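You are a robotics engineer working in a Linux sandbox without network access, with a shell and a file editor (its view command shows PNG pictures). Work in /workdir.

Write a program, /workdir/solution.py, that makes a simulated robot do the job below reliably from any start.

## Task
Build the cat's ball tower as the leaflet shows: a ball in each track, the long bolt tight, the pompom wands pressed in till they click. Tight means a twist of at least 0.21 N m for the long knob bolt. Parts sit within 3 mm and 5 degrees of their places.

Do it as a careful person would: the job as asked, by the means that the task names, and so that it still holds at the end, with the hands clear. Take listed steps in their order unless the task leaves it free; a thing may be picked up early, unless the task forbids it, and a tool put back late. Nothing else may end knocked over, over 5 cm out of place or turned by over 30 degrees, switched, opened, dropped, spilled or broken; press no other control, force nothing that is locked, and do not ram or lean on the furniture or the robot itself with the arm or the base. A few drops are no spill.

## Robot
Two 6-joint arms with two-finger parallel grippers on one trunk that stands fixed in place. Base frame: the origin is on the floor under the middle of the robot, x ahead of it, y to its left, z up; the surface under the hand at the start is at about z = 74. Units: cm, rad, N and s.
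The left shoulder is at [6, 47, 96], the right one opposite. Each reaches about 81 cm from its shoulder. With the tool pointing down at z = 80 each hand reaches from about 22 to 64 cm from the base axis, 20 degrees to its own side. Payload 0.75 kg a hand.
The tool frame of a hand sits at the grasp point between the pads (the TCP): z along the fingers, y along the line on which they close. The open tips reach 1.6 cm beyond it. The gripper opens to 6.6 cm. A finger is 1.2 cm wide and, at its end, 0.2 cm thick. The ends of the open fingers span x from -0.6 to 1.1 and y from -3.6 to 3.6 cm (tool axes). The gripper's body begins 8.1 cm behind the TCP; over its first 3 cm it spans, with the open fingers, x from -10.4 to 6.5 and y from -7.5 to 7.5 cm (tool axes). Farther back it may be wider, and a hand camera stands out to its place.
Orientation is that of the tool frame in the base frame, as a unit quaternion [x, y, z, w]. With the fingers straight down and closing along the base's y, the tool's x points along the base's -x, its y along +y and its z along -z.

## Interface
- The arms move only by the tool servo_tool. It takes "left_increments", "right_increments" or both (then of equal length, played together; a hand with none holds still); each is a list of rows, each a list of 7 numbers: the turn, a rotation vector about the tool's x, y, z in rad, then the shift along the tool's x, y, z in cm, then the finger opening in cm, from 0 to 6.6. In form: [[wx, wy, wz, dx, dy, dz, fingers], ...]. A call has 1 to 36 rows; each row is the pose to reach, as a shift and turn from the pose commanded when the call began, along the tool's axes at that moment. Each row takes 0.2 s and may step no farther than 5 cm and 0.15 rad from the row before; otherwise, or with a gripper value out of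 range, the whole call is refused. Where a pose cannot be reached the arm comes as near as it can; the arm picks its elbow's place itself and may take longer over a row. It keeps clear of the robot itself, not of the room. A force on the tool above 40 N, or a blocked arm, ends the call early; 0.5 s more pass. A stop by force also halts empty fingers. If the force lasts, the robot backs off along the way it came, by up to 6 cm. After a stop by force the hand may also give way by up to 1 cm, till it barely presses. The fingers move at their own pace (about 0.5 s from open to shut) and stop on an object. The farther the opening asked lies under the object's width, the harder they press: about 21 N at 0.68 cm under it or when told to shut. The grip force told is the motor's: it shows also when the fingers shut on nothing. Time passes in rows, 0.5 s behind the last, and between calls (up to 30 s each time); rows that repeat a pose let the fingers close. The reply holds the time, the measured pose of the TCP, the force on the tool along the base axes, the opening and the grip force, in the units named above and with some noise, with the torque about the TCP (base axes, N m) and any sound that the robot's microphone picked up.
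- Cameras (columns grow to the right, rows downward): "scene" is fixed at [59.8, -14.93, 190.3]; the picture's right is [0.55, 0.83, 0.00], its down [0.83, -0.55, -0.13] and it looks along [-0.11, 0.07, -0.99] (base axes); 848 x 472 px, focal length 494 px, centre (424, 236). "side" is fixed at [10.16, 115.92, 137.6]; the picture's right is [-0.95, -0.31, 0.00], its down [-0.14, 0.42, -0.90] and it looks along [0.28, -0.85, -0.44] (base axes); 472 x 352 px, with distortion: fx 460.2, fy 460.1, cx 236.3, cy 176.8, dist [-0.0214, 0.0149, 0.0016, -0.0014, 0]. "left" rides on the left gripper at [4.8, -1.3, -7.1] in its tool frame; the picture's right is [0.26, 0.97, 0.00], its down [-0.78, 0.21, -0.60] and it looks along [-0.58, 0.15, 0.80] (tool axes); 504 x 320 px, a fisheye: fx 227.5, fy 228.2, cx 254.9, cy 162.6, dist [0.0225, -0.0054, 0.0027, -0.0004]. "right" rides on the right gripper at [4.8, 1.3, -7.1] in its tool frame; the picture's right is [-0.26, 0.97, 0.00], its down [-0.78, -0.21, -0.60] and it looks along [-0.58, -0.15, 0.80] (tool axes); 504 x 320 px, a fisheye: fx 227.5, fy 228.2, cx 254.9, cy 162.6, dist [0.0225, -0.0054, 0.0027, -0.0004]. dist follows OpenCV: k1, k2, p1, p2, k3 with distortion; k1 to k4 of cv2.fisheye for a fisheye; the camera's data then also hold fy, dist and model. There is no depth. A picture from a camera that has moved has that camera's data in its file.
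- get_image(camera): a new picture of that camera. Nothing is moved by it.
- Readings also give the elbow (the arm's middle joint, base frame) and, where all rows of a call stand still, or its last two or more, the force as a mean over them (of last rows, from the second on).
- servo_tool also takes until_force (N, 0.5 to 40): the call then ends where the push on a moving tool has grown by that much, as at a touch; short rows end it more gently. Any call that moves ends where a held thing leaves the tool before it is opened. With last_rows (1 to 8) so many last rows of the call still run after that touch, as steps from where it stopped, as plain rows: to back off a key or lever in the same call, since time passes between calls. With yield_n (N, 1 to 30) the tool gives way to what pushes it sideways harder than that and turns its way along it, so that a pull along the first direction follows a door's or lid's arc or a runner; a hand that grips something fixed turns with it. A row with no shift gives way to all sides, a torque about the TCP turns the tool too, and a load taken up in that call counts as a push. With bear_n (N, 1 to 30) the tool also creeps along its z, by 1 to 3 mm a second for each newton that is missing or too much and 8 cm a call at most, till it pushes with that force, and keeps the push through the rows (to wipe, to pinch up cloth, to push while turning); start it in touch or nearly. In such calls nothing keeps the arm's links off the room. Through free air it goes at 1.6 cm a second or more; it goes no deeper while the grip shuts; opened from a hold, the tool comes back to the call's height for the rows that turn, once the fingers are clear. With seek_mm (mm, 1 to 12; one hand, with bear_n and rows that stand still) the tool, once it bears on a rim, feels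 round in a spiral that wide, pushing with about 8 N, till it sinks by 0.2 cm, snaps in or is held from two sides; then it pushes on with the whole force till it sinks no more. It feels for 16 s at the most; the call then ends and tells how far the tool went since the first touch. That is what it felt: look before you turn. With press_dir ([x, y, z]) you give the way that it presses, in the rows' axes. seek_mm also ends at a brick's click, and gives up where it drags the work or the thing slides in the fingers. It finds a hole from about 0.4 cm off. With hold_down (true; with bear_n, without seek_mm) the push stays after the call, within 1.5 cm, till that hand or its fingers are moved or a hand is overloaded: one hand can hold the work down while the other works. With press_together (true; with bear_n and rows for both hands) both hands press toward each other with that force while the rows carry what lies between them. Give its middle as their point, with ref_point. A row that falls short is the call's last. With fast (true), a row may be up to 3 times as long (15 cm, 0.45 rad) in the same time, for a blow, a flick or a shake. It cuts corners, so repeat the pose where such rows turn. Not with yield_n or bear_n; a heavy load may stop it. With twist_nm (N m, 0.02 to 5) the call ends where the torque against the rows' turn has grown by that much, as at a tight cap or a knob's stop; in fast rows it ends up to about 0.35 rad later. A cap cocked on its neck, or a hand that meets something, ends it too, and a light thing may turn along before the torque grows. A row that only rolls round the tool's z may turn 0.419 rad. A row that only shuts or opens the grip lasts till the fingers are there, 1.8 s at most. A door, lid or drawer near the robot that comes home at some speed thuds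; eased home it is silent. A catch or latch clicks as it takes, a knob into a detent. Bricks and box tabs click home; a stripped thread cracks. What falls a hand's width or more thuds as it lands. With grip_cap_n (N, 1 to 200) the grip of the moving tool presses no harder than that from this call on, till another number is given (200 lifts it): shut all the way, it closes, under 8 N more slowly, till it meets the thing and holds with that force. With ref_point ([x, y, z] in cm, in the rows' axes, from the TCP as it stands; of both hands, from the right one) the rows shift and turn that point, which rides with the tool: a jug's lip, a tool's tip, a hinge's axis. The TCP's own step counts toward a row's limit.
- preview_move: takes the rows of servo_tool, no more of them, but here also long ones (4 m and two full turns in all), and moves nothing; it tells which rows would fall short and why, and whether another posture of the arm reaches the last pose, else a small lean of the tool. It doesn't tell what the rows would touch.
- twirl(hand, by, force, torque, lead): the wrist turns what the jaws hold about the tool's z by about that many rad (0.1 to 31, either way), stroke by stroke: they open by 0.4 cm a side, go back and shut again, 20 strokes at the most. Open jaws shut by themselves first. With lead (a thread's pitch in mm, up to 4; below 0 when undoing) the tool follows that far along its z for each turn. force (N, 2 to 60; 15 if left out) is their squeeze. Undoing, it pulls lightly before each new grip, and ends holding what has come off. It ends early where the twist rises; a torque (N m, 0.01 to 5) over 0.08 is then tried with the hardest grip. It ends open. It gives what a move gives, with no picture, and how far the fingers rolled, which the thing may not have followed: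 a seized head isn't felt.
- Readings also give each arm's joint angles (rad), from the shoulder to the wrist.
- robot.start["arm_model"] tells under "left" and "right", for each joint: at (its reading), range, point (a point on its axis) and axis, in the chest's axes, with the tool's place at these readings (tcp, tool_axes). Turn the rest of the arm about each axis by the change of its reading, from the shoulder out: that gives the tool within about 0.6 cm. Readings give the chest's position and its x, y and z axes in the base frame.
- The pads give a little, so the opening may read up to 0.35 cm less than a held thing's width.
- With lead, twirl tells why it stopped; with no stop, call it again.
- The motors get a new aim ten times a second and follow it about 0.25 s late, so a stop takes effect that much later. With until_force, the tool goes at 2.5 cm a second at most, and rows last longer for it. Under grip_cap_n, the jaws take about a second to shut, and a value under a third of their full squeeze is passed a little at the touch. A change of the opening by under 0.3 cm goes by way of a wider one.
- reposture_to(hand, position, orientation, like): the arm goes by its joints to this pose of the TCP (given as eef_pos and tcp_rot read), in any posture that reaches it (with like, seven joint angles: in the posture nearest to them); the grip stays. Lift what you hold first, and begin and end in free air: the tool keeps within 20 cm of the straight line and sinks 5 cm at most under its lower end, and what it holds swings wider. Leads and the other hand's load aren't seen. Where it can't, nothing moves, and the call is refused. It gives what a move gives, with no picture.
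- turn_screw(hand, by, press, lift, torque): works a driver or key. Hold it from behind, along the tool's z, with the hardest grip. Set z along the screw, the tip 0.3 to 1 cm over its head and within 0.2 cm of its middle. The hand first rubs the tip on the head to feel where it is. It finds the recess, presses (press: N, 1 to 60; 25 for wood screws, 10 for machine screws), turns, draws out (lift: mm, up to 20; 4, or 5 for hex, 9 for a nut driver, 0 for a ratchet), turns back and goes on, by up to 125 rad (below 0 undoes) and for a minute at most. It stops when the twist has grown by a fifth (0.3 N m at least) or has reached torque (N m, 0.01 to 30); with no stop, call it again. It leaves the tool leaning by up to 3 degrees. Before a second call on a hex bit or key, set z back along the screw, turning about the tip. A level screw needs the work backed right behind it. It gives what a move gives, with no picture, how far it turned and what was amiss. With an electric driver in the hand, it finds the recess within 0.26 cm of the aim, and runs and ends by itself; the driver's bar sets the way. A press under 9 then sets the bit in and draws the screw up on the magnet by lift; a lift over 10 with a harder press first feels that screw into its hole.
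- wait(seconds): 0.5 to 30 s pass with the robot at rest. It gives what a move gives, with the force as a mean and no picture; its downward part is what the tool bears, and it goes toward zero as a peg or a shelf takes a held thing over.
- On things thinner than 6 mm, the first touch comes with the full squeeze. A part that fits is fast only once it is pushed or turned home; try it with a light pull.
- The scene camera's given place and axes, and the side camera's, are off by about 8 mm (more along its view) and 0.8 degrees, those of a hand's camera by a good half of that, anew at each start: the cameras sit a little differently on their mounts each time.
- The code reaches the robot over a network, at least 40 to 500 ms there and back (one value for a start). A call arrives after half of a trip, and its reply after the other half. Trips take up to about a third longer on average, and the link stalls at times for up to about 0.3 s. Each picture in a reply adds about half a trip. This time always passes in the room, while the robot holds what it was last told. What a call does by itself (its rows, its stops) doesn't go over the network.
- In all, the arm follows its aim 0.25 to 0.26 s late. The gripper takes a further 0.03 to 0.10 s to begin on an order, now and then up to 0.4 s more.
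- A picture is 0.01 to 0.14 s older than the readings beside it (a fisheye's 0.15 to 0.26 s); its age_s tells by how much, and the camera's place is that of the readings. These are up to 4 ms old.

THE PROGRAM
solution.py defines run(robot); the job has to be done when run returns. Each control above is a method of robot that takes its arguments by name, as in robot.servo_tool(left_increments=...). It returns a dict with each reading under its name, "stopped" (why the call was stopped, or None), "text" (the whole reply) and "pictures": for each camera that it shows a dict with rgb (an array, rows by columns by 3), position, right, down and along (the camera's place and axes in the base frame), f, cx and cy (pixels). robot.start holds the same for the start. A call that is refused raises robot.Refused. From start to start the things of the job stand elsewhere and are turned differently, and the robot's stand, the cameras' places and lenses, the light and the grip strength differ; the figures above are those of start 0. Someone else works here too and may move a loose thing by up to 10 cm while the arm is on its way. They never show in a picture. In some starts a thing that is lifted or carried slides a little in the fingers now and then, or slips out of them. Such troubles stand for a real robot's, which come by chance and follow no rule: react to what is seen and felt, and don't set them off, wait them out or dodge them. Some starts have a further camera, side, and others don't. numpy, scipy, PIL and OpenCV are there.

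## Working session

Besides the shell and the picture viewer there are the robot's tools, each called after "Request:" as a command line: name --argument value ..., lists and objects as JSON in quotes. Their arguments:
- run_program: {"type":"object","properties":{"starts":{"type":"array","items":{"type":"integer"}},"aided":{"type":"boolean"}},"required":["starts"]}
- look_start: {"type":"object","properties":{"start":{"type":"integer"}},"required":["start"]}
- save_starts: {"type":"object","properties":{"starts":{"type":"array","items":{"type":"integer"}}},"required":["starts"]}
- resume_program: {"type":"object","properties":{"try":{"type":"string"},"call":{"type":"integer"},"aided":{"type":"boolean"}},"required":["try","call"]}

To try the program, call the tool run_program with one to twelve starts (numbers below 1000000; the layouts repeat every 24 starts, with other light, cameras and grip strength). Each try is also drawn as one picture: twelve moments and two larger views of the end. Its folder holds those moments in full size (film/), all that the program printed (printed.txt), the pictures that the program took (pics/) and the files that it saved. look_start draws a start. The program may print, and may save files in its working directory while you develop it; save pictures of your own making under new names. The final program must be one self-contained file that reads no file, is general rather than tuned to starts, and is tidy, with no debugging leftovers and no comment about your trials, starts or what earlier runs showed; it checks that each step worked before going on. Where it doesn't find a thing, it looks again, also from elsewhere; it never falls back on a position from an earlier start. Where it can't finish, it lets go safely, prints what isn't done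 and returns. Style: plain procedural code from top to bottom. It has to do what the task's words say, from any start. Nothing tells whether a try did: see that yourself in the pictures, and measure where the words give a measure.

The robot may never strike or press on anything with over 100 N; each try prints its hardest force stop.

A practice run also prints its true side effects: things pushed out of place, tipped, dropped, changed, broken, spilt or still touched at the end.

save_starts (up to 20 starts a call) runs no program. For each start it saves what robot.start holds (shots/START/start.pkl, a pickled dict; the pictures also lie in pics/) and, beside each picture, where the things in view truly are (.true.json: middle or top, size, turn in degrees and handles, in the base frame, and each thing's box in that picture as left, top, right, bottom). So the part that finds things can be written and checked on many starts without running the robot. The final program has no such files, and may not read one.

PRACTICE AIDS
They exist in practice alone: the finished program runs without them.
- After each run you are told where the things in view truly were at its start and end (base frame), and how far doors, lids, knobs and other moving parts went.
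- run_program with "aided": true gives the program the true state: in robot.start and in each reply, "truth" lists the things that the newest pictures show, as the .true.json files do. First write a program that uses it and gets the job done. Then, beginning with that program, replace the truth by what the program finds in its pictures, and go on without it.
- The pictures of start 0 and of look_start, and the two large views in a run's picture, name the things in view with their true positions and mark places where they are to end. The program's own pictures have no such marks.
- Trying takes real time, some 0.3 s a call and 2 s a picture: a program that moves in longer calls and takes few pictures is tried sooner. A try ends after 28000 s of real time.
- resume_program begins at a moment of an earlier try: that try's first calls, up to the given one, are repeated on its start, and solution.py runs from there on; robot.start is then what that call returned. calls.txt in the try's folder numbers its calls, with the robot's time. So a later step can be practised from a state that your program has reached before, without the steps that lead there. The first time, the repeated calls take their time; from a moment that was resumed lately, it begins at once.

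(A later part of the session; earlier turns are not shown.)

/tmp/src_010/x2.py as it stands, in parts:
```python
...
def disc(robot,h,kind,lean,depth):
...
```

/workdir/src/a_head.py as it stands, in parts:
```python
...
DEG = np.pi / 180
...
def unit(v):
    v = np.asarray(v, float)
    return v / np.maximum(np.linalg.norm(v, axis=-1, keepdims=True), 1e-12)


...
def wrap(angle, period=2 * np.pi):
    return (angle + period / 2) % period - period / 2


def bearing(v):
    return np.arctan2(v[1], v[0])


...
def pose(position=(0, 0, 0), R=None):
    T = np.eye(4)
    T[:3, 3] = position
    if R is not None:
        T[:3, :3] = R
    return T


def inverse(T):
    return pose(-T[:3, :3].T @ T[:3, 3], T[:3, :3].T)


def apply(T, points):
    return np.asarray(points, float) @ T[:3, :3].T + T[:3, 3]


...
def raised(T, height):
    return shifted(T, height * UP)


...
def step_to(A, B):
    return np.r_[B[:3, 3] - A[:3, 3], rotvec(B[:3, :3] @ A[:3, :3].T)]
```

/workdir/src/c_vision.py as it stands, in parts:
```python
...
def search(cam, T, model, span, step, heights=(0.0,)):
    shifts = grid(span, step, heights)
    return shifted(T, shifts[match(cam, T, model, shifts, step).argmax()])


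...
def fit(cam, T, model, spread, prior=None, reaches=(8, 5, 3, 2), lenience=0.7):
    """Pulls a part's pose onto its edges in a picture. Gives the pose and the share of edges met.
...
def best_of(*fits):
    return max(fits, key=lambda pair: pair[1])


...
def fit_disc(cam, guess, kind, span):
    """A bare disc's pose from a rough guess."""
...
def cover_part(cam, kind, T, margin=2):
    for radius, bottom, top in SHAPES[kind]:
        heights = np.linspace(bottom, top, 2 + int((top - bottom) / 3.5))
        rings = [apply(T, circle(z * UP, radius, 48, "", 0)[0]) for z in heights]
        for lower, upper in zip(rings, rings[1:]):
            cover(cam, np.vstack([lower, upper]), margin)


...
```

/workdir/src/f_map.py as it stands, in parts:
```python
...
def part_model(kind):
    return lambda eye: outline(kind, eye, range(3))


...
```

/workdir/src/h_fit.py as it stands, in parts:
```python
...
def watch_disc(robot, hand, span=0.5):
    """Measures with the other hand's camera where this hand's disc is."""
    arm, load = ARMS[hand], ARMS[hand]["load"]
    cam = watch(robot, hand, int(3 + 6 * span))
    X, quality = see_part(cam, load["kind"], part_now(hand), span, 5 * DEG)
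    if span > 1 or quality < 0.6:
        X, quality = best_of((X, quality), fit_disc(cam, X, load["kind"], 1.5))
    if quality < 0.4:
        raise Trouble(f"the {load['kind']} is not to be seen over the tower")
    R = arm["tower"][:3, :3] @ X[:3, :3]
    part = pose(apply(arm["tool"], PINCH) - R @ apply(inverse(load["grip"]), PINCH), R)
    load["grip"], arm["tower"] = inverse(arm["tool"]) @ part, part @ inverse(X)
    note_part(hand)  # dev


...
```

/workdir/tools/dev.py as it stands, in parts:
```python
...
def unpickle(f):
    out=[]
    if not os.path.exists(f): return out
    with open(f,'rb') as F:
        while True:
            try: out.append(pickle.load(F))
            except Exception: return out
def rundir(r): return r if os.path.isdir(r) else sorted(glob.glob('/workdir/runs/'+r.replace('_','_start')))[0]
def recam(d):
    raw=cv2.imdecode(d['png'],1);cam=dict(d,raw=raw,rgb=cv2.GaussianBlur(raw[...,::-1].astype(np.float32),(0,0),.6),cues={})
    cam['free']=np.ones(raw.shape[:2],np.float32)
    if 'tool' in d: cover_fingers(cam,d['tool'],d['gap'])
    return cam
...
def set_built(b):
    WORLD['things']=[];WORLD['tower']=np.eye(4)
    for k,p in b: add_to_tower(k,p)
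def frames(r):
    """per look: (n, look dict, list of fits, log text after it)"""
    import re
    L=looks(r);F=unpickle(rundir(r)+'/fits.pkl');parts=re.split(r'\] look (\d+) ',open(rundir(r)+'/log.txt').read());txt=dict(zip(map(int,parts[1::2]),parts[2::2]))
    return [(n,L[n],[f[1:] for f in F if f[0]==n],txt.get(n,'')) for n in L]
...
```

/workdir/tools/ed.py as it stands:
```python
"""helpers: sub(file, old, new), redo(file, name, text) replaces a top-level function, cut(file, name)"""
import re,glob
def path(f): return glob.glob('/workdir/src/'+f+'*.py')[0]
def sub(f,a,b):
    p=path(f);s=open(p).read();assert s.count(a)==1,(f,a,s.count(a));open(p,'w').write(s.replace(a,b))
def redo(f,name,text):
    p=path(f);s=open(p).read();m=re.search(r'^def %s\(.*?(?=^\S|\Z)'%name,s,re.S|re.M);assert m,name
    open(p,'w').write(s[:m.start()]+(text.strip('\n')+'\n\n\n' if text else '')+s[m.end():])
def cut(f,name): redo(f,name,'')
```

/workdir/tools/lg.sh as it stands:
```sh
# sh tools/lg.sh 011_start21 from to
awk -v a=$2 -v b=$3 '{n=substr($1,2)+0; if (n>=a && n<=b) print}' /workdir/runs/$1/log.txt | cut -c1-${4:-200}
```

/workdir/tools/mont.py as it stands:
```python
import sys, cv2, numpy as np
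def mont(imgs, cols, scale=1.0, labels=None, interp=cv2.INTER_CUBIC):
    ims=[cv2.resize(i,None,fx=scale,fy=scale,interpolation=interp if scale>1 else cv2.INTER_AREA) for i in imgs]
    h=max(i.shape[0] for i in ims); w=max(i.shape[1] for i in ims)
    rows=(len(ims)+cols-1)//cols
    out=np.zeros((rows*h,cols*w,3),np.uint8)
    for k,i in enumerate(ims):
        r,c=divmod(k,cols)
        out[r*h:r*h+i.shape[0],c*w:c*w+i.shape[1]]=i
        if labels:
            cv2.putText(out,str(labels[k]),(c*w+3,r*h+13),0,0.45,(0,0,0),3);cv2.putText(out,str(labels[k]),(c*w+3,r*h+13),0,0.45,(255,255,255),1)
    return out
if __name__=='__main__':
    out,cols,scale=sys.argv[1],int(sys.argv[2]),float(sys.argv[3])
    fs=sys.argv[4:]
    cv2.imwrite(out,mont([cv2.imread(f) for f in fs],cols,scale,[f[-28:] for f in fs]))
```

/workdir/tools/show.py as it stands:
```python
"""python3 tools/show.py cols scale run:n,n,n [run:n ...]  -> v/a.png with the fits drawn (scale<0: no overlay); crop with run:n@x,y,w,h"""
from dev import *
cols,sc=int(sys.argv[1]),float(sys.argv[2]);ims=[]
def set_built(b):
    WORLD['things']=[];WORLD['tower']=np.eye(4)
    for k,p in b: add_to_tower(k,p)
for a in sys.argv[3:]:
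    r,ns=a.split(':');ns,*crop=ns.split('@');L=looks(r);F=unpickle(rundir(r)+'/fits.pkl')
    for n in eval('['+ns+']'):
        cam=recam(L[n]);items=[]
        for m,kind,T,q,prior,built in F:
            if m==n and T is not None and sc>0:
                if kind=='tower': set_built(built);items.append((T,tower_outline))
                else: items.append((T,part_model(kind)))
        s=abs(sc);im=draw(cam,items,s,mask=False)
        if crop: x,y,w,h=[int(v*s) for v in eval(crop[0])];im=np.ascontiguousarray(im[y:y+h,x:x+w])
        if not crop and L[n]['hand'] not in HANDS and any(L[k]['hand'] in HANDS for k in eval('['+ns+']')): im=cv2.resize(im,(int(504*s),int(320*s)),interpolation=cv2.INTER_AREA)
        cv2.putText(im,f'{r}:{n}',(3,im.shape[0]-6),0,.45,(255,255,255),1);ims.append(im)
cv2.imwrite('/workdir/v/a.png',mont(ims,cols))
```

```bash
cd /workdir && sh tools/lg.sh 016_start74 170 340 260 | grep -E "part wide|look|TROUBLE|!!" | sed -e 's/part wide//' | cut -c1-230 | paste -sd' ' | sed -e 's/\[[0-9]* [0-9]*s\] look/\nlook/g' | cut -c1-250
```

```text
look 52 left 
look 53 left [174 316s]     foot [ 0.22 -0.8   7.08] axis [-0.03 -1.44] yaw -4.06 F [ 1.8 -0.2  4.2] TRUE [ 0.4 -1.1  9.3] yaw -4.0 tilt 1 base [48.3, -15.6, 75.4] 
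look 54 left [177 321s]     foot [-0.09 -0.07  4.27] axis [0.1  0.36] yaw -0.29 F [-0.4 -1.4  1.9] TRUE [ 0.1 -0.4  6.5] yaw 0.0 tilt 1 base [48.3, -15.6, 75.4] 
look 55 left [192 336s]     foot [0.01 0.06 4.15] axis [-1.41 -3.04] yaw -0.35 F [-4.  -2.4  5. ] TRUE [ 0.1 -0.3  6.4] yaw 0.0 tilt 3 base [48.3, -15.6, 75.4] 
look 56 left [194 338s]     foot [-0.01 -0.12  5.33] axis [-0.07 -0.16] yaw 0.06 F [-1.2 -0.7 -7.9] TRUE [ 0.1 -0.3  7.6] yaw 0.0 tilt 1 base [48.3, -15.6, 75.4] 
look 57 left [197 342s]     foot [0.04 0.2  4.51] axis [-0.26  0.4 ] yaw -0.57 F [1.1 1.3 3.5] TRUE [0.1 0.  6.7] yaw 0.0 tilt 1 base [48.3, -15.6, 75.4] 
look 58 left [207 352s]     foot [-0.44  0.32  3.32] axis [0.28 1.11] yaw -0.91 F [-3.9 -1.6  2.9] TRUE [-0.1 -0.1  5.6] yaw 1.0 tilt 2 base [48.3, -15.6, 75.4] 
look 59 left [209 354s]     foot [-0.54  0.4   4.91] axis [0.74 0.8 ] yaw -0.98 F [-0.5  0.3 -7.7] TRUE [-0.1 -0.   7.2] yaw 1.0 tilt 2 base [48.3, -15.6, 75.4] 
look 60 left [212 358s]     foot [ 0.58 -0.58  4.75] axis [-0.26 -0.24] yaw 1.89 F [1.6 1.3 2.7] TRUE [ 0.6 -0.8  7. ] yaw 2.0 tilt 1 base [48.3, -15.6, 75.4] 
look 61 left [215 362s]     foot [ 0.27 -0.4   4.45] axis [0.07 0.17] yaw -0.21 F [2.4 0.1 3.6] TRUE [ 0.3 -0.5  6.7] yaw 0.0 tilt 1 base [48.3, -15.6, 75.4] 
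look 62 left [233 380s]     foot [ 0.17 -0.51  4.14] axis [-0.85 -4.2 ] yaw -1.09 F [-8.3 -5.9  5.8] TRUE [ 0.2 -0.7  6.4] yaw 0.0 tilt 4 base [48.3, -15.6, 75.4] 
look 63 left [235 383s]     foot [-0.02 -0.6   5.03] axis [ 0.85 -0.07] yaw -1.09 F [-1.  -0.6 -8.9] TRUE [ 0.  -0.7  7.3] yaw 0.0 tilt 1 base [48.3, -15.6, 75.4] 
look 64 left [238 386s]     foot [0.09 0.07 4.58] axis [-0.08  0.14] yaw -0.54 F [1.6 1.8 3.1] TRUE [ 0.1 -0.1  6.8] yaw 1.0 tilt 1 base [48.3, -15.6, 75.4] 
look 65 left [255 403s]     foot [0.09 0.36 4.03] axis [-1.53 -3.13] yaw 0.55 F [1.6 1.2 5.7] TRUE [0.1 0.1 6.3] yaw 2.0 tilt 3 base [48.3, -15.6, 75.4] 
look 66 left [257 406s]     foot [-0.08  0.19  5.14] axis [-0.29  0.09] yaw 1.6 F [-1.1 -0.4 -8.1] TRUE [0.  0.  7.4] yaw 2.0 tilt 1 base [48.3, -15.6, 75.4] 
look 67 left [260 410s]     foot [0.05 0.07 4.64] axis [-0.16  0.  ] yaw -1.18 F [2.2 0.4 3.3] TRUE [ 0.1 -0.2  6.9] yaw 0.0 tilt 1 base [48.3, -15.6, 75.4] 
look 68 left [276 426s]     foot [-0.09  0.02  3.99] axis [-1.23 -2.97] yaw 0.85 F [-4.8 -2.1  3.9] TRUE [-0.1 -0.3  6.2] yaw 1.0 tilt 2 base [48.3, -15.6, 75.4] 
look 69 left [278 428s]     foot [-0.17 -0.12  4.94] axis [0.22 0.41] yaw 0.61 F [-1.1  0.1 -8.3] TRUE [-0.1 -0.4  7.2] yaw 1.0 tilt 1 base [48.3, -15.6, 75.4] 
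look 70 left [281 432s]     foot [0.05 0.08 4.78] axis [-0.29  0.07] yaw -0.5 F [2.1 2.1 3.6] TRUE [ 0.1 -0.2  6.9] yaw 0.0 tilt 1 base [48.3, -15.6, 75.4] 
look 71 left [298 449s]     foot [ 0.1  -0.05  4.16] axis [-1.75 -3.09] yaw -0.17 F [-6.4 -3.5  5.5] TRUE [ 0.1 -0.4  6.4] yaw 1.0 tilt 3 base [48.3, -15.6, 75.4] 
look 72 left [300 451s]     foot [ 0.05 -0.22  5.12] axis [-0.45  0.97] yaw -0.09 F [ 0.2 -0.2 -7.1] TRUE [ 0.1 -0.4  7.4] yaw 1.0 tilt 2 base [48.3, -15.6, 75.4] 
look 73 left [303 455s]     foot [-0.05  0.36  4.63] axis [0.36 0.54] yaw -0.97 F [ 0.5 -0.4  2.6] TRUE [-0.   0.1  6.8] yaw 1.0 tilt 1 base [48.3, -15.6, 75.4] 
look 74 left [315 467s]     foot [-0.19  0.41  3.6 ] axis [0.87 1.26] yaw 0.14 F [-5.5 -3.7  0.1] TRUE [-0.1 -0.   5.5] yaw 2.0 tilt 2 base [48.3, -15.6, 75.4] 
look 75 left [317 470s]     foot [-0.08  0.77  6.9 ] axis [3.31 3.52] yaw -0.11 F [ 0.  -0.9 -8.2] TRUE [-0.2 -0.   7.3] yaw 2.0 tilt 2 base [48.3, -15.6, 75.4] 
look 76 left [323 477s]     foot [ 0.93  1.33 15.42] axis [11.4  11.37] yaw 0.31 F [9.5 5.4 0.3] TRUE [ 0.  -1.1  6.4] yaw 2.0 tilt 3 base [48.3, -15.6, 75.4] 
look 77 left [327 484s] TROUBLE the tower is not where it was  
look 78 scene 
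look 79 left 
look 80 left [336 509s]     foot [ 2.07  6.07 34.3 ] axis [25.36  5.11] yaw -14.38 F [1.9 1.1 3.4] TRUE [2.29 3.41 7.  ] yaw 0.0 tilt 1 base [48.3, -15.6, 75.4] [337 513s]   !! servo_tool {'stopped': 'stopped in row 10 (right hand): the force on the 
```

```bash
cd /workdir && sh tools/lg.sh 016_start87 645 830 260 | grep -E "part roof|look|TROUBLE|!!|view|error|placing" | sed -e 's/part roof//' -e 's/base .*//' | cut -c1-230 | paste -sd' ' | sed -e 's/\[[0-9]* [0-9]*s\] look/\nlook/g' | cut -c1-200; for k in post wide narrow roof bolt wand; do echo $k $(cat runs/01[56]_*/log.txt | grep "threaded $k" | awk '{print $NF}' | sort | uniq -c | awk '{printf "%s:%s ",$2,$1}'); done
```

```text
look 177 scene 
look 178 scene 
look 179 right 
look 180 right 
look 181 right 
look 182 right [657 1001s] placing 0.38 [659 1010s] view [-25.65   2.54  28.95] 
look 183 left 
look 184 left [662 1013s]     foot [-0.01 -0.45 16.74] axis [ 1.04 -0.34] yaw 4.12 F [12.7  9.2  3. ] TRUE [ 0.1 -0.3 20. ] yaw 4.0 tilt 2  
look 185 left [665 1017s]     foot [ 0.14  0.16 14.59] axis [-0.25 -0.17] yaw -1.01 F [8.  5.6 2.6] TRUE [ 0.1  0.3 17.9] yaw -1.0 tilt 1  
look 186 left [681 1031s]     foot [-0.35 -0.2  13.39] axis [5.19 3.5 ] yaw -3.13 F [12.3  8.8  6.1] TRUE [-0.1  0.  16.7] yaw 8.0 tilt 8  [681 1031s]   error [ 0.38 -0.07 -0.  ] 
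look 187 left [683 1033s]     foot [-0.32 -0.22 15.  ] axis [5.17 3.66] yaw -4.05 F [ 0.8  1.1 -7.3] TRUE [-0.3  0.  18.3] yaw 8.0 tilt 8  
look 188 left [686 1037s]     foot [ 0.35 -0.07 14.44] axis [ 0.25 -0.04] yaw 0.7 F [15.  10.5  0.6] TRUE [ 0.3  0.1 17.7] yaw 11.0 tilt 2  
look 189 left [689 1040s]     foot [ 0.36 -0.01 14.35] axis [-0.17 -0.23] yaw -0.72 F [3.  2.8 2.5] TRUE [ 0.2  0.1 17.6] yaw 11.0 tilt 1  
look 190 left [704 1053s]     foot [ 0.51 -0.01 13.77] axis [-1.24 -0.87] yaw -0.49 F [ 8.6  7.7 16.5] TRUE [ 0.3  0.1 17.1] yaw 11.0 tilt 0  [704 1053s]   error [ 0.21 -0.02 -0.  ] 
look 191 left [706 1056s]     foot [ 0.31 -0.1  15.7 ] axis [-0.58 -0.56] yaw -0.12 F [ 0.7  1.  -7.2] TRUE [ 0.3 -0.  19. ] yaw 11.0 tilt 0  
look 192 left [709 1059s]     foot [ 0.28  0.11 14.5 ] axis [-0.44 -0.44] yaw 0.19 F [2.1 0.5 3. ] TRUE [ 0.1  0.3 17.8] yaw 11.0 tilt 1  
look 193 left [726 1073s]     foot [ 0.22 -0.1  13.78] axis [-1.11 -0.95] yaw -0.35 F [-3.2 -1.5 10.1] TRUE [ 0.2  0.1 17.1] yaw 11.0 tilt 0  [726 1073s]   error [ 0.2  -0.02 -0.  ] 
look 194 left [728 1076s]     foot [ 0.14 -0.22 15.41] axis [-0.64 -0.73] yaw -0.2 F [ 0.8  0.9 -7.9] TRUE [ 0.1 -0.  18.7] yaw 11.0 tilt 0  
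look 195 left [732 1080s]     foot [ 0.27 -0.04 14.38] axis [ 0.53 -0.35] yaw -0.93 F [-4.7 -3.7 -1.2] TRUE [ 0.2  0.1 17.6] yaw 11.0 tilt 2  
look 196 left [749 1095s]     foot [ 0.35  0.13 13.76] axis [-1.27 -0.57] yaw 0.7 F [11.5  8.3 16.9] TRUE [ 0.3  0.3 17.1] yaw 12.0 tilt 1  [749 1095s]   error [ 0.23 -0.02 -0.  ] 
look 197 left [751 1097s]     foot [ 0.05  0.15 15.57] axis [-0.48 -0.36] yaw 0.67 F [ 0.7 -0.4 -8.4] TRUE [ 0.1  0.4 18.8] yaw 12.0 tilt 1  
look 198 left [754 1100s]     foot [ 0.47 -0.01 14.49] axis [-0.55 -0.26] yaw -0.09 F [1.3 1.2 3.3] TRUE [ 0.5  0.2 17.8] yaw 11.0 tilt 1  
look 199 left [769 1113s]     foot [ 0.25  0.03 13.78] axis [-0.73 -0.93] yaw 0.46 F [ 8.9  6.4 17.8] TRUE [ 0.2  0.2 17.1] yaw 11.0 tilt 1  [769 1113s]   error [ 0.19 -0.01 -0.  ] 
look 200 left [771 1116s]     foot [ 0.12  0.04 15.75] axis [-0.1  -0.69] yaw 0.42 F [ 4.1  3.5 -5. ] TRUE [ 0.2  0.2 19. ] yaw 11.0 tilt 1  
look 201 left [774 1119s]     foot [ 0.27  0.05 14.29] axis [-0.5  -0.36] yaw -0.79 F [1.6 2.  1.9] TRUE [ 0.2  0.2 17.6] yaw 11.0 tilt 1  
look 202 left [789 1132s]     foot [ 0.35 -0.06 13.78] axis [-0.71 -0.67] yaw 0.57 F [ 3.3  3.1 12.1] TRUE [ 0.3  0.1 17.1] yaw 12.0 tilt 1  [789 1132s]   error [ 0.18 -0.01 -0.  ] 
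look 203 left [791 1134s]     foot [ 0.22 -0.1  15.75] axis [-0.37 -0.79] yaw 0.8 F [-1.5 -0.5 -6.6] TRUE [ 0.3  0.1 19. ] yaw 12.0 tilt 0  
look 204 left [794 1137s]     foot [ 0.25  0.12 14.54] axis [-0.11 -0.07] yaw -0.45 F [2.3 1.5 2.5] TRUE [ 0.3  0.4 17.8] yaw 11.0 tilt 1  
look 205 left [811 1152s]     foot [ 0.13  0.12 14.11] axis [-1.06 -0.47] yaw 0.3 F [ 3.7  3.3 13.4] TRUE [ 0.2  0.4 17.1] yaw 11.0 tilt 1  [811 1152s]   error [-0.25  0.02  0.  ] 
look 206 left [813 1155s]     foot [-0.93 -0.25 17.39] axis [-0.59 -1.63] yaw -0.07 F [ 1.4  1.8 -5.9] TRUE [ 0.2  0.4 18.9] yaw 12.0 tilt 1  
look 207 left [816 1158s]     foot [-12.52  -2.33  24.84] axis [-4.92 -5.83] yaw -7.44 F [1.2 1.  2.8] TRUE [ 0.1  0.2 17.7] yaw 12.0 tilt 2  
look 208 left [822 1167s] TROUBLE the roof is not to be seen over the tower  
look 209 scene [826 1178s] placing 0.3 [828 1188s] view [-9.99 20.55 27.1 ] 
look 210 left
post 0:197 1:5 2:5 4:1
wide 0:20 1:2 3:2 6:2
narrow 0:23
roof 0:16
bolt 0:13 1:2
wand 0:37 1:1 2:4 4:2 6:1
```

```bash
cd /workdir && sh tools/lg.sh 016_start87 665 683 200 | grep -E "lower|fit" ; sed -n 304,333p src/c_vision.py; python3 tools/show.py 3 1.6 016_87:185,186,189@130,40,260,220
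```

```text
[665 1017s]   fit tower q 0.77 [ 47.54 -17.34  77.  ] axis [-0. -0.  1.] [-0.01  0.01 -0.    0.   -0.   -0.  ]
[665 1017s]   fit roof q 0.84 [ 0.13  0.16 16.79] axis [-0. -0.  1.] [ 0.06  0.03 -0.01  0.13  0.04 -0.64]
[680 1031s] lower 2.2/11.9 0.8/10.2 1.3/8.4 1.3/8.4 1.3/8.5 0.7/7.2 0.4/7.1 0.3/6.9 1.2/3.4 1.0/1.9 0.5/1.5 0.8/1.7 1.5/1.7 0.9/1.3 0.2/0.7 0.8/-0.3
[681 1031s]   fit tower q 0.79 [ 47.46 -17.3   77.  ] axis [-0. -0.  1.] [-0.09  0.05 -0.    0.   -0.   -0.  ]
[681 1031s]   fit roof q 0.7 [-0.15 -0.06 15.57] axis [0.09 0.06 0.99] [-0.12  0.01  0.01 -3.4   5.07 -3.01]
[683 1033s]   fit tower q 0.76 [ 47.39 -17.35  77.  ] axis [-0. -0.  1.] [-0.16  0.   -0.    0.   -0.   -0.11]
[683 1033s]   fit roof q 0.68 [-0.12 -0.08 17.18] axis [0.09 0.06 0.99] [ 0.18 -0.05 -0.    0.08 -0.47 -1.15]
def turn_to_holes(cam, T, kind):
    """Turns a disc's pose about its axis, by 60 degrees at most, onto the holes in the picture."""
    angles = np.arange(-60, 60, 2) * DEG
    patch = np.vstack([0 * UP, 0.3 * level(np.arange(6) * np.pi / 3)])
    places = (hole_places(kind)[:, None] + patch).reshape(-1, 3)
    pixels = project(cam, apply(T, np.array([places @ rot_z(a).T for a in angles])))
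    dark, free = sample(cue(cam, "dark"), pixels), sample(cam["free"], pixels) > 0.99
    if not free.any():
        return T, 0.0
    score = ((dark - np.median(dark[free])) * free).mean(1)
    return T @ pose(R=rot_z(angles[score.argmax()])), float(score.max())


def fit_disc(cam, guess, kind, span):
    """A bare disc's pose from a rough guess."""
    def rings(eye):
        return outline(kind, eye)

    spread, best = [3, 3, 1.5, 5 * DEG, 5 * DEG, 1], (guess, 0.0)
    for step, height in ((0.5, 0), (1.0, 0), (0.5, -3), (0.5, 3)):
        if best[1] < 0.7:
            rough = search(cam, guess, rings, span + abs(height) / 2, step, height + step * np.array([-2, 0, 2]))
            T, darkness = turn_to_holes(cam, fit(cam, rough, rings, spread, reaches=(10, 6, 4, 3))[0], kind)
            T, quality = fit(cam, T, lambda eye: outline(kind, eye, range(3)), spread, reaches=(4, 2, 2))
            best = best_of(best, (T, quality * (darkness > 0.25)))
    return best


# ---------------------------------------------------------------- the fingers in the hand's camera
```

View /workdir/v/a.png

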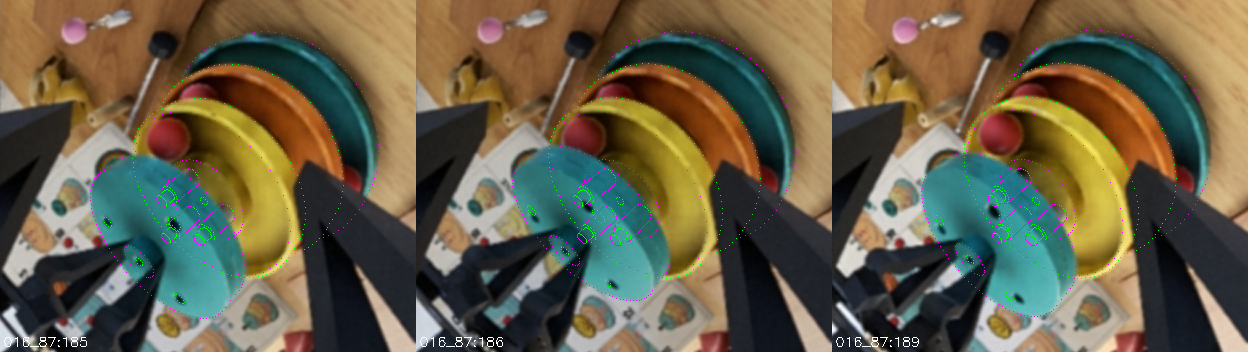

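```bash
cd /workdir && cat > tools/t.py <<'E'
from dev import *
M=unpickle(rundir('016_87')+'/moves.pkl')
T0=None
for c,name,k,cmd,r in M:
    if 663<=c<=682:
        T=pose(r['right_eef_pos'],Rotation.from_quat(r['right_tcp_rot']).as_matrix())
        if T0 is None: T0=T
        print(c,step_to(T0,T)*[1,1,1,57,57,57],np.array(r['right_contact_force']),np.array(r['right_wrist_torque']),r['right_finger_gap'],np.array(r['right_joint angles']))
E
python3 tools/t.py; grep -a -h "pick roof" runs/016_*/log.txt; grep -a -A8 "gap roof" runs/016_start87/log.txt | cut -c1-150
```

```text
663 [0. 0. 0. 0. 0. 0.] [2.  0.8 3.1] [-0.12  0.24 -0.02] 2.82 [ 0.67  0.64  0.    0.92 -0.05  1.59  0.21]
664 [ 0.    0.17 -1.42  0.28 -0.18 -0.35] [8.  5.6 2.6] [-0.26  0.16  0.06] 2.82 [ 0.67  0.64  0.    0.96 -0.05  1.54  0.22]
666 [-0.15  0.09 -1.59  0.09  0.13 -0.25] [7.8 5.8 0.1] [ 0.23 -0.19 -0.03] 2.82 [ 0.67  0.64  0.    0.97 -0.05  1.54  0.22]
667 [-0.22 -0.01 -1.77 -0.22  0.44  0.68] [8.7 7.4 2.2] [-0.05  0.15 -0.01] 2.82 [ 0.67  0.64  0.    0.98 -0.05  1.54  0.2 ]
668 [-0.22 -0.02 -1.77 -0.22  0.44  0.79] [-8.  -6.1 -4.6] [ 0.12 -0.07 -0.05] 2.82 [ 0.67  0.64  0.    0.98 -0.05  1.54  0.2 ]
669 [-0.01  0.05 -1.76 -0.09 -0.12  0.8 ] [7.6 5.4 1.9] [-0.13  0.28 -0.02] 2.82 [ 0.67  0.64  0.    0.98 -0.06  1.53  0.2 ]
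670 [-0.09  0.08 -1.89  0.08  0.16  0.8 ] [6.5 5.2 0.2] [ 0.03 -0.13  0.01] 2.82 [ 0.67  0.64  0.    0.98 -0.05  1.53  0.2 ]
671 [-0.09  0.06 -1.9  -0.03  0.13  0.8 ] [ 0.8  1.  -1.3] [ 0.15 -0.12  0.05] 2.82 [ 0.67  0.64  0.    0.98 -0.05  1.53  0.2 ]
672 [-0.09  0.03 -1.92 -0.14  0.09  0.36] [5.7 5.3 2.4] [-0.07  0.22 -0.03] 2.82 [ 0.67  0.64  0.    0.98 -0.05  1.53  0.21]
673 [-0.2  -0.03 -2.27 -0.31  0.29  0.46] [10.3  7.9  4.9] [-0.17  0.25 -0.04] 2.82 [ 0.67  0.64  0.    0.99 -0.05  1.52  0.21]
674 [-0.13 -0.05 -2.42 -0.26  0.08  0.69] [7.5 5.2 1. ] [-0.11  0.22 -0.05] 2.73 [ 0.67  0.64  0.    1.   -0.06  1.51  0.21]
675 [-0.11 -0.01 -2.46 -0.15  0.1   0.69] [8.1 6.8 2.8] [-0.23  0.16  0.  ] 2.73 [ 0.67  0.64  0.    1.   -0.06  1.51  0.21]
676 [-0.07  0.06 -2.44  0.02 -0.09  0.69] [ 1.7  1.6 -0.6] [-0.23  0.15  0.04] 2.73 [ 0.67  0.64  0.    1.   -0.05  1.51  0.21]
677 [-0.04  0.12 -2.44  0.15 -0.18  0.7 ] [7.6 5.1 2.1] [-0.24  0.18  0.04] 2.73 [ 0.67  0.64  0.    1.   -0.05  1.5   0.21]
678 [-0.1   0.1  -2.48  0.21  0.07  0.69] [9.2 7.  3.3] [ 0.01 -0.18  0.03] 2.73 [ 0.67  0.64  0.    1.   -0.05  1.5   0.21]
679 [-0.11  0.02 -2.54 -0.01  0.02  0.69] [9.4 6.5 4.9] [ 0.14 -0.19 -0.02] 2.73 [ 0.67  0.64  0.    1.   -0.05  1.5   0.21]
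680 [-0.15 -0.04 -2.64 -0.15  0.1   0.69] [12.3  8.8  6.1] [-0.07  0.09 -0.03] 2.73 [ 0.67  0.64  0.    1.01 -0.05  1.5   0.21]
682 [-0.29  0.   -1.03 -0.47  0.5   0.92] [ 0.8  1.1 -7.3] [ 0.15 -0.31  0.  ] 2.73 [ 0.67  0.64  0.    0.96 -0.05  1.56  0.2 ]
[459 769s] pick roof right [ 39.21 -28.97  76.54] 2.38 lean 20.0 z 0.8 
[727 1156s] pick roof right [ 41.3  -43.61  76.44] 0.36 lean 0.0 z 0.8 
[499 813s] pick roof right [ 38.4  -24.55  76.8 ] 3.63 lean 35.0 z 0.8 
[545 927s] pick roof right [ 35.17 -48.52  76.47] 0.64 lean 0.0 z 0.8 
[601 948s] pick roof right [ 42.21 -48.56  76.37] 0.38 lean 0.0 z 0.8 
[646 983s] pick roof right [ 36.84 -38.2   76.53] 0.36 lean 0.0 z 0.8 
[859 1249s] pick roof right [ 35.63 -40.44  76.52] 0.55 lean 0.0 z 0.8 
[541 848s] pick roof right [ 36.35 -43.45  76.36] 0.49 lean 0.0 z 0.8 
[474 792s] pick roof right [ 36.51 -28.11  76.51] 1.81 lean 20.0 z 0.8 
[519 908s] pick roof right [ 37.39 -23.45  76.52] 3.57 lean 35.0 z 0.8 
[581 1121s] pick roof right [ 34.13 -40.8   76.63] 0.49 lean 0.0 z 0.8 
[655 999s] gap roof 2.85
[657 1001s] look 182 right
[657 1001s]   fit roof q 0.9 [ 36.38 -38.4   81.83] axis [-0.01 -0.01  1.  ] [ 0.04  0.02  0.02 -0.05 -0.46  0.02]
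[657 1001s]   grip [-0.02 -0.01  0.7 ] [ 0.01  0.   -1.  ]
[657 1001s] placing 0.38
[659 1010s] view [-25.65   2.54  28.95]
[660 1010s] look 183 left
[660 1010s]   fit tower q 0.77 [ 47.45 -17.7   76.96] axis [0.   0.01 1.  ] [-0.41 -1.66  0.16 -0.83  0.2  -3.9 ]
[660 1010s]   tilt left [-2.99  6.38  0.09]
--
[871 1263s] gap roof 2.91
[873 1265s] look 221 right
[873 1265s]   fit roof q 0.88 [ 35.24 -40.66  82.04] axis [0.   0.01 1.  ] [-0.03 -0.07 -0.01 -0.28 -0.21 -0.13]
[873 1265s]   grip [-0.01 -0.    0.75] [ 0.02  0.   -1.  ]
[873 1265s] placing 0.38
[875 1275s] view [-20.46  10.5   26.78]
[876 1275s] look 222 left
[876 1275s]   fit tower q 0.18 [ 46.83 -18.09  78.57] axis [ 0. -0.  1.] [-0.88 -1.9   1.77  0.09  0.11  2.15]
[876 1275s] TROUBLE the tower is not where it was 
```

```bash
cd /workdir && cat > tools/bias.py <<'E'
import re,glob,sys,numpy as np
np.set_printoptions(precision=2,suppress=True,linewidth=200)
V=lambda s:np.array(s.split(),float)
H={'wide':(2,.4),'narrow':(2,.4),'roof':(2.2,1.0)}
for kind in H:
  for f in sorted(glob.glob(sys.argv[1]+'/log.txt')):
    rows=[];view=None;att=None
    for l in open(f):
        m=re.search(r'view \[(.*)\]',l)
        if m: v=V(m[1])
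        m=re.search(r'part %s foot \[(.*?)\] axis \[(.*?)\] yaw (\S+) .*TRUE \[(.*?)\] yaw (\S+)'%kind,l)
        if m and len(rows)<8:
            e=V(m[1])+np.r_[V(m[2])/57.3,H[kind][0]];t=V(m[4])-[0,0,H[kind][1]];rows.append([*(e-t),float(m[3])-float(m[5])]);view=v
        m=re.search(r'threaded %s (\d+)'%kind,l)
        if m and att is None: att=m[1]
    if rows:
        r=np.array(rows).mean(0);u=view[:2]/np.linalg.norm(view[:2])
        print(kind,f[5:16],'att',att,'view',np.round(view),'along %.2f across %.2f z %.2f yaw %.1f'%(r[:2]@u,r[:2]@[-u[1],u[0]],r[2],r[3]))
E
python3 tools/bias.py 'runs/01[56]_*' | grep -E "^wide|016"
```

```text
wide 015_start49 att 1 view [-15. -17.  23.] along 0.29 across 0.07 z 0.17 yaw -1.9
wide 015_start51 att 0 view [-6. 22. 22.] along 0.04 across 0.03 z 0.06 yaw -0.8
wide 015_start52 att 0 view [-7. 21. 21.] along 0.11 across 0.04 z 0.20 yaw -0.2
wide 015_start53 att 0 view [15. 19. 21.] along 0.09 across 0.07 z 0.06 yaw 0.7
wide 015_start56 att 0 view [-14.  19.  24.] along 0.15 across -0.05 z 0.10 yaw 0.0
wide 015_start57 att 3 view [-10.  23.  20.] along 0.18 across 0.05 z 0.11 yaw 1.0
wide 015_start60 att 0 view [-18.  17.  21.] along 0.08 across 0.04 z 0.05 yaw -0.4
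wide 015_start61 att 0 view [-13.  23.  20.] along 0.12 across -0.01 z 0.08 yaw -0.5
wide 015_start64 att 0 view [-20.  12.  21.] along 0.02 across -0.03 z 0.06 yaw 0.2
wide 015_start66 att 0 view [-5. 23. 21.] along 0.04 across -0.03 z 0.01 yaw -0.9
wide 015_start69 att 0 view [-16.  18.  24.] along 0.09 across 0.06 z 0.10 yaw -0.6
wide 015_start70 att 0 view [-22.  13.  20.] along 0.06 across 0.04 z 0.04 yaw -0.6
wide 016_start72 att 0 view [ -6. -23.  20.] along 0.08 across 0.02 z 0.04 yaw -0.7
wide 016_start74 att 0 view [-4. 23. 22.] along 0.32 across 0.13 z 0.15 yaw -0.7
wide 016_start78 att 6 view [-4. 24. 20.] along 0.22 across -0.01 z 0.12 yaw -2.0
wide 016_start79 att 0 view [ -4. -24.  21.] along 0.13 across 0.05 z 0.04 yaw 0.5
wide 016_start82 att 0 view [-8. 24. 19.] along 0.13 across 0.03 z 0.04 yaw -0.4
wide 016_start83 att 0 view [-6. 26. 20.] along 0.15 across -0.06 z 0.12 yaw 0.6
wide 016_start86 att 6 view [-13.  21.  22.] along 0.20 across 0.04 z 0.09 yaw -0.5
wide 016_start87 att 3 view [-14.  19.  22.] along 0.23 across 0.08 z 0.05 yaw -0.4
wide 016_start89 att 0 view [-14.  17.  23.] along 0.02 across 0.02 z 0.07 yaw -0.3
wide 016_start91 att 0 view [-19. -16.  21.] along 0.07 across -0.00 z 0.03 yaw -0.1
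wide 016_start92 att 1 view [ -9. -20.  20.] along 0.26 across 0.03 z 0.19 yaw 0.4
wide 016_start95 att 0 view [-6. 24. 22.] along 0.16 across -0.00 z 0.14 yaw 0.2
narrow 016_start72 att 0 view [-21.   5.  25.] along -0.01 across 0.15 z 0.04 yaw 0.0
narrow 016_start78 att 0 view [-28.   6.  23.] along 0.03 across -0.10 z 0.02 yaw -0.3
narrow 016_start79 att 0 view [-5. 22. 24.] along 0.04 across 0.02 z -0.09 yaw 1.4
narrow 016_start82 att 0 view [-25.  12.  29.] along -0.04 across 0.01 z 0.00 yaw 1.0
narrow 016_start83 att 0 view [-21.  12.  29.] along -0.04 across 0.01 z -0.05 yaw 0.7
narrow 016_start86 att 0 view [-16.  17.  25.] along -0.01 across 0.06 z -0.08 yaw 0.5
narrow 016_start87 att 0 view [-12.  18.  27.] along -0.04 across 0.06 z 0.02 yaw -2.4
narrow 016_start89 att 0 view [-19.   8.  26.] along -0.01 across -0.07 z 0.02 yaw -1.5
narrow 016_start91 att 0 view [-9. 19. 28.] along -0.09 across -0.09 z -0.02 yaw 0.9
narrow 016_start92 att 0 view [-20.   6.  25.] along 0.04 across 0.06 z -0.02 yaw -0.3
narrow 016_start95 att 0 view [-23.   2.  25.] along -0.09 across 0.14 z 0.01 yaw 1.3
roof 016_start72 att 0 view [-2. 24. 30.] along -0.07 across -0.03 z 0.03 yaw 1.2
roof 016_start78 att 0 view [-23.   5.  26.] along -0.09 across -0.20 z -0.01 yaw 0.3
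roof 016_start79 att 0 view [ 7. 21. 32.] along -0.15 across 0.17 z -0.04 yaw 2.9
roof 016_start82 att 0 view [-19.  12.  25.] along 0.04 across -0.09 z -0.01 yaw 1.5
roof 016_start83 att 0 view [-25.  14.  30.] along -0.04 across 0.16 z -0.01 yaw 1.4
roof 016_start87 att None view [-26.   3.  29.] along -0.05 across 0.14 z -0.09 yaw -8.5
roof 016_start89 att 0 view [-16.  14.  28.] along 0.01 across -0.11 z -0.06 yaw -0.6
roof 016_start91 att 0 view [-1. 23. 29.] along -0.24 across -0.12 z -0.01 yaw 2.4
roof 016_start92 att 0 view [-5. 21. 30.] along -0.24 across 0.21 z -0.03 yaw 0.3
roof 016_start95 att 0 view [-8. 23. 25.] along -0.22 across -0.06 z -0.04 yaw 1.8
```

```bash
cd /workdir && python3 - <<'E'
import sys;sys.path.insert(0,'tools')
from ed import *
sub('a','''    return pose(-T[:3, :3].T @ T[:3, 3], T[:3, :3].T)''','''    return np.linalg.inv(T)''')
sub('h','''    if span > 1 or quality < 0.6:
        X, quality = best_of((X, quality), fit_disc(cam, X, load["kind"], 1.5))
''','''    X, quality = best_of((X, quality), fit_disc(cam, X, load["kind"], 1.5))
''')
E
cat > tools/t.py <<'E'
from dev import *
import re
V=lambda s:np.array(s.split(),float)
H={'wide':.4,'narrow':.4,'roof':1.0}
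C=[]
for r in sorted(glob.glob('runs/01[56]_*')):
    if not os.path.isdir(r): continue
    F=frames(r);done=set();S=unpickle(r+'/states.pkl')
    for i,(n,L,f,t) in enumerate(F):
        m=re.search(r'part (wide|narrow|roof) foot .*TRUE \[(.*?)\] yaw (\S+)',t)
        if m and m[1] not in done:
            done.add(m[1]);seq=[]
            for n2,L2,f2,t2 in F[i+1:i+3]:
                m2=re.search(r'part (wide|narrow|roof) foot .*TRUE \[(.*?)\] yaw (\S+)',t2)
                if m2: seq.append((L2,f2,V(m2[2])-[0,0,H[m[1]]],float(m2[3])))
            C.append((r[5:],m[1],F[i-1][1],F[i-1][2],F[i][2],seq))
pickle.dump(C,open('/tmp/disc.pkl','wb'));print(len(C))
E
python3 tools/t.py
cat > tools/t2.py <<'E'
from dev import *
import dev
C=pickle.load(open('/tmp/disc.pkl','rb'))
G=float(sys.argv[1]);MODE=sys.argv[2]
def prep(L):
    cam=recam(L);rgb=cam['raw'][...,::-1].astype(np.float32)
    lin=cv2.GaussianBlur(140/G*(rgb/140)**G,(0,0),.85)@np.float32([[0.33, 1.2, 0.4], [0.33, -1.2, 0.4], [0.33, 0, -0.8]])
    cam['cues']['slopes']=[cv2.Scharr(lin,cv2.CV_32F,*o,scale=1/32) for o in((1,0),(0,1))];return cam
res={k:[] for k in('wide','narrow','roof')}
for r,kind,L0,f0,f1,seq in C:
    tw=[x for x in f0 if x[0]=='tower'][0];set_built(tw[4]);cam=prep(L0)
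    goal=pose([0,0,{'wide':5,'narrow':10,'roof':15.2}[kind]])
    cover_part(cam,kind,tw[1]@raised(goal,9),12)
    T,q=fit(cam,tw[1],tower_outline,[2,2,2,DEG,DEG,4*DEG],reaches=(5,3,2));rel=inverse(cam['T'])@T;E=[]
    for L,f,true,yaw in seq:
        cam=prep(L);D=max((x for x in f if x[0]==kind),key=lambda x:x[2])[1]
        D,q2=fit(cam,D,part_model(kind),[.5]*3+[5*DEG]*3,reaches=(3,2,2))
        T=cam['T']@rel
        if MODE=='refit':
            cover_part(cam,kind,D,6);T,q=fit(cam,T,tower_outline,[2,2,2,DEG,DEG,4*DEG],reaches=(3,2))
        X=inverse(T)@D;e=X[:3,3]-true;u=unit(apply(inverse(T),cam['T'][:3,3])[:2])
        E.append([e[:2]@u,e[:2]@[-u[1],u[0]],e[2],wrap(bearing(X[:3,0])/DEG-yaw,120),q,q2])
    res[kind].append(np.mean(E,0))
for k,v in res.items(): v=np.array(v);print(G,MODE,k,'mean',v.mean(0),'sd',v.std(0)[:4],'max',abs(v[:,:2]).max(0))
E
export OMP_NUM_THREADS=1; (python3 tools/t2.py 1 a; python3 tools/t2.py 0.6 a; python3 tools/t2.py 1 refit) & (python3 tools/t2.py 1.5 a;python3 tools/t2.py 2.2 a); wait
```

```text
65
1.0 a wide mean [ 0.24  0.09  0.03 -0.36  0.81  0.87] sd [0.07 0.11 0.08 0.88] max [0.38 0.22]
1.0 a narrow mean [ 0.1   0.09 -0.08 -0.35  0.85  0.85] sd [0.1  0.13 0.07 1.48] max [0.28 0.32]
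1.0 a roof mean [-0.02  0.07 -0.08  0.14  0.78  0.73] sd [0.15 0.15 0.16 3.2 ] max [0.3  0.32]
1.5 a wide mean [ 0.18  0.08 -0.03 -0.37  0.83  0.87] sd [0.07 0.11 0.08 0.84] max [0.3  0.21]
1.5 a narrow mean [ 0.1   0.08 -0.08 -0.22  0.86  0.85] sd [0.11 0.13 0.08 1.38] max [0.26 0.31]
1.5 a roof mean [ 0.02  0.06 -0.05  0.05  0.79  0.73] sd [0.15 0.15 0.15 3.01] max [0.27 0.31]
0.6 a wide mean [ 0.31  0.1   0.09 -0.29  0.77  0.85] sd [0.07 0.12 0.1  1.1 ] max [0.45 0.27]
0.6 a narrow mean [ 0.13  0.09 -0.05 -0.51  0.8   0.84] sd [0.1  0.13 0.08 1.72] max [0.32 0.34]
0.6 a roof mean [-0.04  0.07 -0.1   0.33  0.75  0.72] sd [0.14 0.15 0.18 3.09] max [0.35 0.32]
2.2 a wide mean [ 0.12  0.07 -0.09 -0.44  0.8   0.87] sd [0.08 0.11 0.08 0.83] max [0.24 0.21]
2.2 a narrow mean [ 0.11  0.07 -0.07 -0.18  0.85  0.85] sd [0.1  0.13 0.09 1.3 ] max [0.25 0.29]
2.2 a roof mean [ 0.06  0.06 -0.01  0.04  0.78  0.72] sd [0.14 0.16 0.14 2.74] max [0.34 0.31]
1.0 refit wide mean [ 0.06  0.03 -0.14 -0.34  0.83  0.87] sd [0.09 0.06 0.1  0.88] max [0.4  0.19]
1.0 refit narrow mean [-0.14  0.03 -0.19 -0.35  0.88  0.85] sd [0.1  0.06 0.1  1.49] max [0.39 0.15]
1.0 refit roof mean [-0.15  0.03 -0.1   0.11  0.85  0.73] sd [0.15 0.16 0.16 3.2 ] max [0.35 0.33]
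```

```bash
cd /workdir && python3 - <<'E'
s=open('tools/t.py').read()
s=s.replace("F[i][2],seq","(F[i][1],F[i][2]),seq");open('tools/t.py','w').write(s)
s=open('tools/t2.py').read()
s=s.replace("    for L,f,true,yaw in seq:","""    if MODE=='second':
        cam=prep(f1[0]);D=max((x for x in f1[1] if x[0]==kind),key=lambda x:x[2])[1];cover_part(cam,kind,D,6)
        T,q=fit(cam,cam['T']@rel,tower_outline,[2,2,2,DEG,DEG,4*DEG],reaches=(5,3,2));rel=inverse(cam['T'])@T
    for L,f,true,yaw in seq:""")
s=s.replace("        X=inverse(T)@D;","""        if MODE=='cam':
            cover_part(cam,kind,D,6);u=unit((T-cam['T'])[:3,3]);K=np.diag([1/.3**2]*3+[1/(.3*DEG)**2]*2+[1/(.3*DEG)**2]);K[:3,:3]+=np.outer(u,u)/.01**2
            T,q=fit(cam,T,tower_outline,K,reaches=(3,2))
        X=inverse(T)@D;""")
open('tools/t2.py','w').write(s)
E
python3 tools/t.py; export OMP_NUM_THREADS=1; (for m in refit second cam; do python3 tools/t2.py 1.6 $m; done;python3 tools/t2.py 1 cam ) > /tmp/o1 & (for m in refit second cam; do python3 tools/t2.py 2.2 $m; done; python3 tools/t2.py 1 second) > /tmp/o2; wait; cat /tmp/o1 /tmp/o2
```

```text
65
1.6 refit wide mean [-0.07  0.03 -0.24 -0.34  0.84  0.87] sd [0.06 0.04 0.06 0.85] max [0.2  0.09]
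1.6 refit narrow mean [-0.16  0.02 -0.25 -0.2   0.9   0.85] sd [0.07 0.06 0.07 1.37] max [0.34 0.11]
1.6 refit roof mean [-0.14  0.02 -0.12 -0.02  0.86  0.73] sd [0.13 0.15 0.14 2.99] max [0.37 0.34]
1.6 second wide mean [ 0.04  0.06 -0.07 -0.46  0.85  0.87] sd [0.06 0.09 0.1  1.  ] max [0.16 0.19]
1.6 second narrow mean [-0.03  0.06 -0.15 -0.21  0.91  0.85] sd [0.1  0.1  0.09 1.39] max [0.27 0.24]
1.6 second roof mean [-0.05  0.02 -0.06 -0.17  0.86  0.73] sd [0.12 0.14 0.1  2.79] max [0.26 0.28]
1.6 cam wide mean [ 0.08  0.02  0.05 -0.38  0.82  0.87] sd [0.06 0.05 0.04 0.84] max [0.19 0.13]
1.6 cam narrow mean [-0.02  0.02  0.02 -0.21  0.89  0.85] sd [0.07 0.06 0.06 1.36] max [0.2  0.14]
1.6 cam roof mean [-0.06  0.01  0.02  0.03  0.86  0.73] sd [0.09 0.13 0.08 2.99] max [0.21 0.28]
1.0 cam wide mean [ 0.18  0.03  0.09 -0.36  0.83  0.87] sd [0.07 0.05 0.05 0.88] max [0.32 0.13]
1.0 cam narrow mean [-0.02  0.02  0.02 -0.35  0.87  0.85] sd [0.07 0.06 0.05 1.48] max [0.23 0.16]
1.0 cam roof mean [-0.1   0.01 -0.03  0.14  0.84  0.73] sd [0.1  0.13 0.1  3.2 ] max [0.24 0.25]
2.2 refit wide mean [-0.14  0.03 -0.28 -0.41  0.83  0.87] sd [0.07 0.05 0.08 0.83] max [0.25 0.18]
2.2 refit narrow mean [-0.16  0.01 -0.27 -0.17  0.9   0.85] sd [0.07 0.06 0.07 1.31] max [0.31 0.12]
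2.2 refit roof mean [-0.12  0.01 -0.11 -0.    0.87  0.72] sd [0.12 0.15 0.13 2.74] max [0.36 0.35]
2.2 second wide mean [-0.03  0.07 -0.16 -0.47  0.86  0.87] sd [0.06 0.08 0.07 0.87] max [0.15 0.19]
2.2 second narrow mean [-0.02  0.05 -0.15 -0.17  0.91  0.85] sd [0.09 0.1  0.09 1.41] max [0.2  0.24]
2.2 second roof mean [-0.01  0.02 -0.04 -0.12  0.85  0.72] sd [0.12 0.14 0.1  2.73] max [0.23 0.29]
2.2 cam wide mean [ 0.02  0.02  0.02 -0.44  0.8   0.87] sd [0.06 0.05 0.05 0.83] max [0.13 0.13]
2.2 cam narrow mean [-0.01  0.01  0.03 -0.18  0.88  0.85] sd [0.07 0.06 0.06 1.3 ] max [0.16 0.14]
2.2 cam roof mean [-0.01 -0.    0.06  0.04  0.85  0.72] sd [0.09 0.13 0.08 2.74] max [0.18 0.29]
1.0 second wide mean [ 0.15  0.06  0.05 -0.43  0.82  0.87] sd [0.06 0.09 0.11 1.02] max [0.27 0.22]
1.0 second narrow mean [-0.02  0.07 -0.11 -0.26  0.89  0.85] sd [0.12 0.1  0.09 1.52] max [0.34 0.25]
1.0 second roof mean [-0.08  0.03 -0.07 -0.1   0.85  0.73] sd [0.12 0.14 0.11 3.05] max [0.31 0.28]
```

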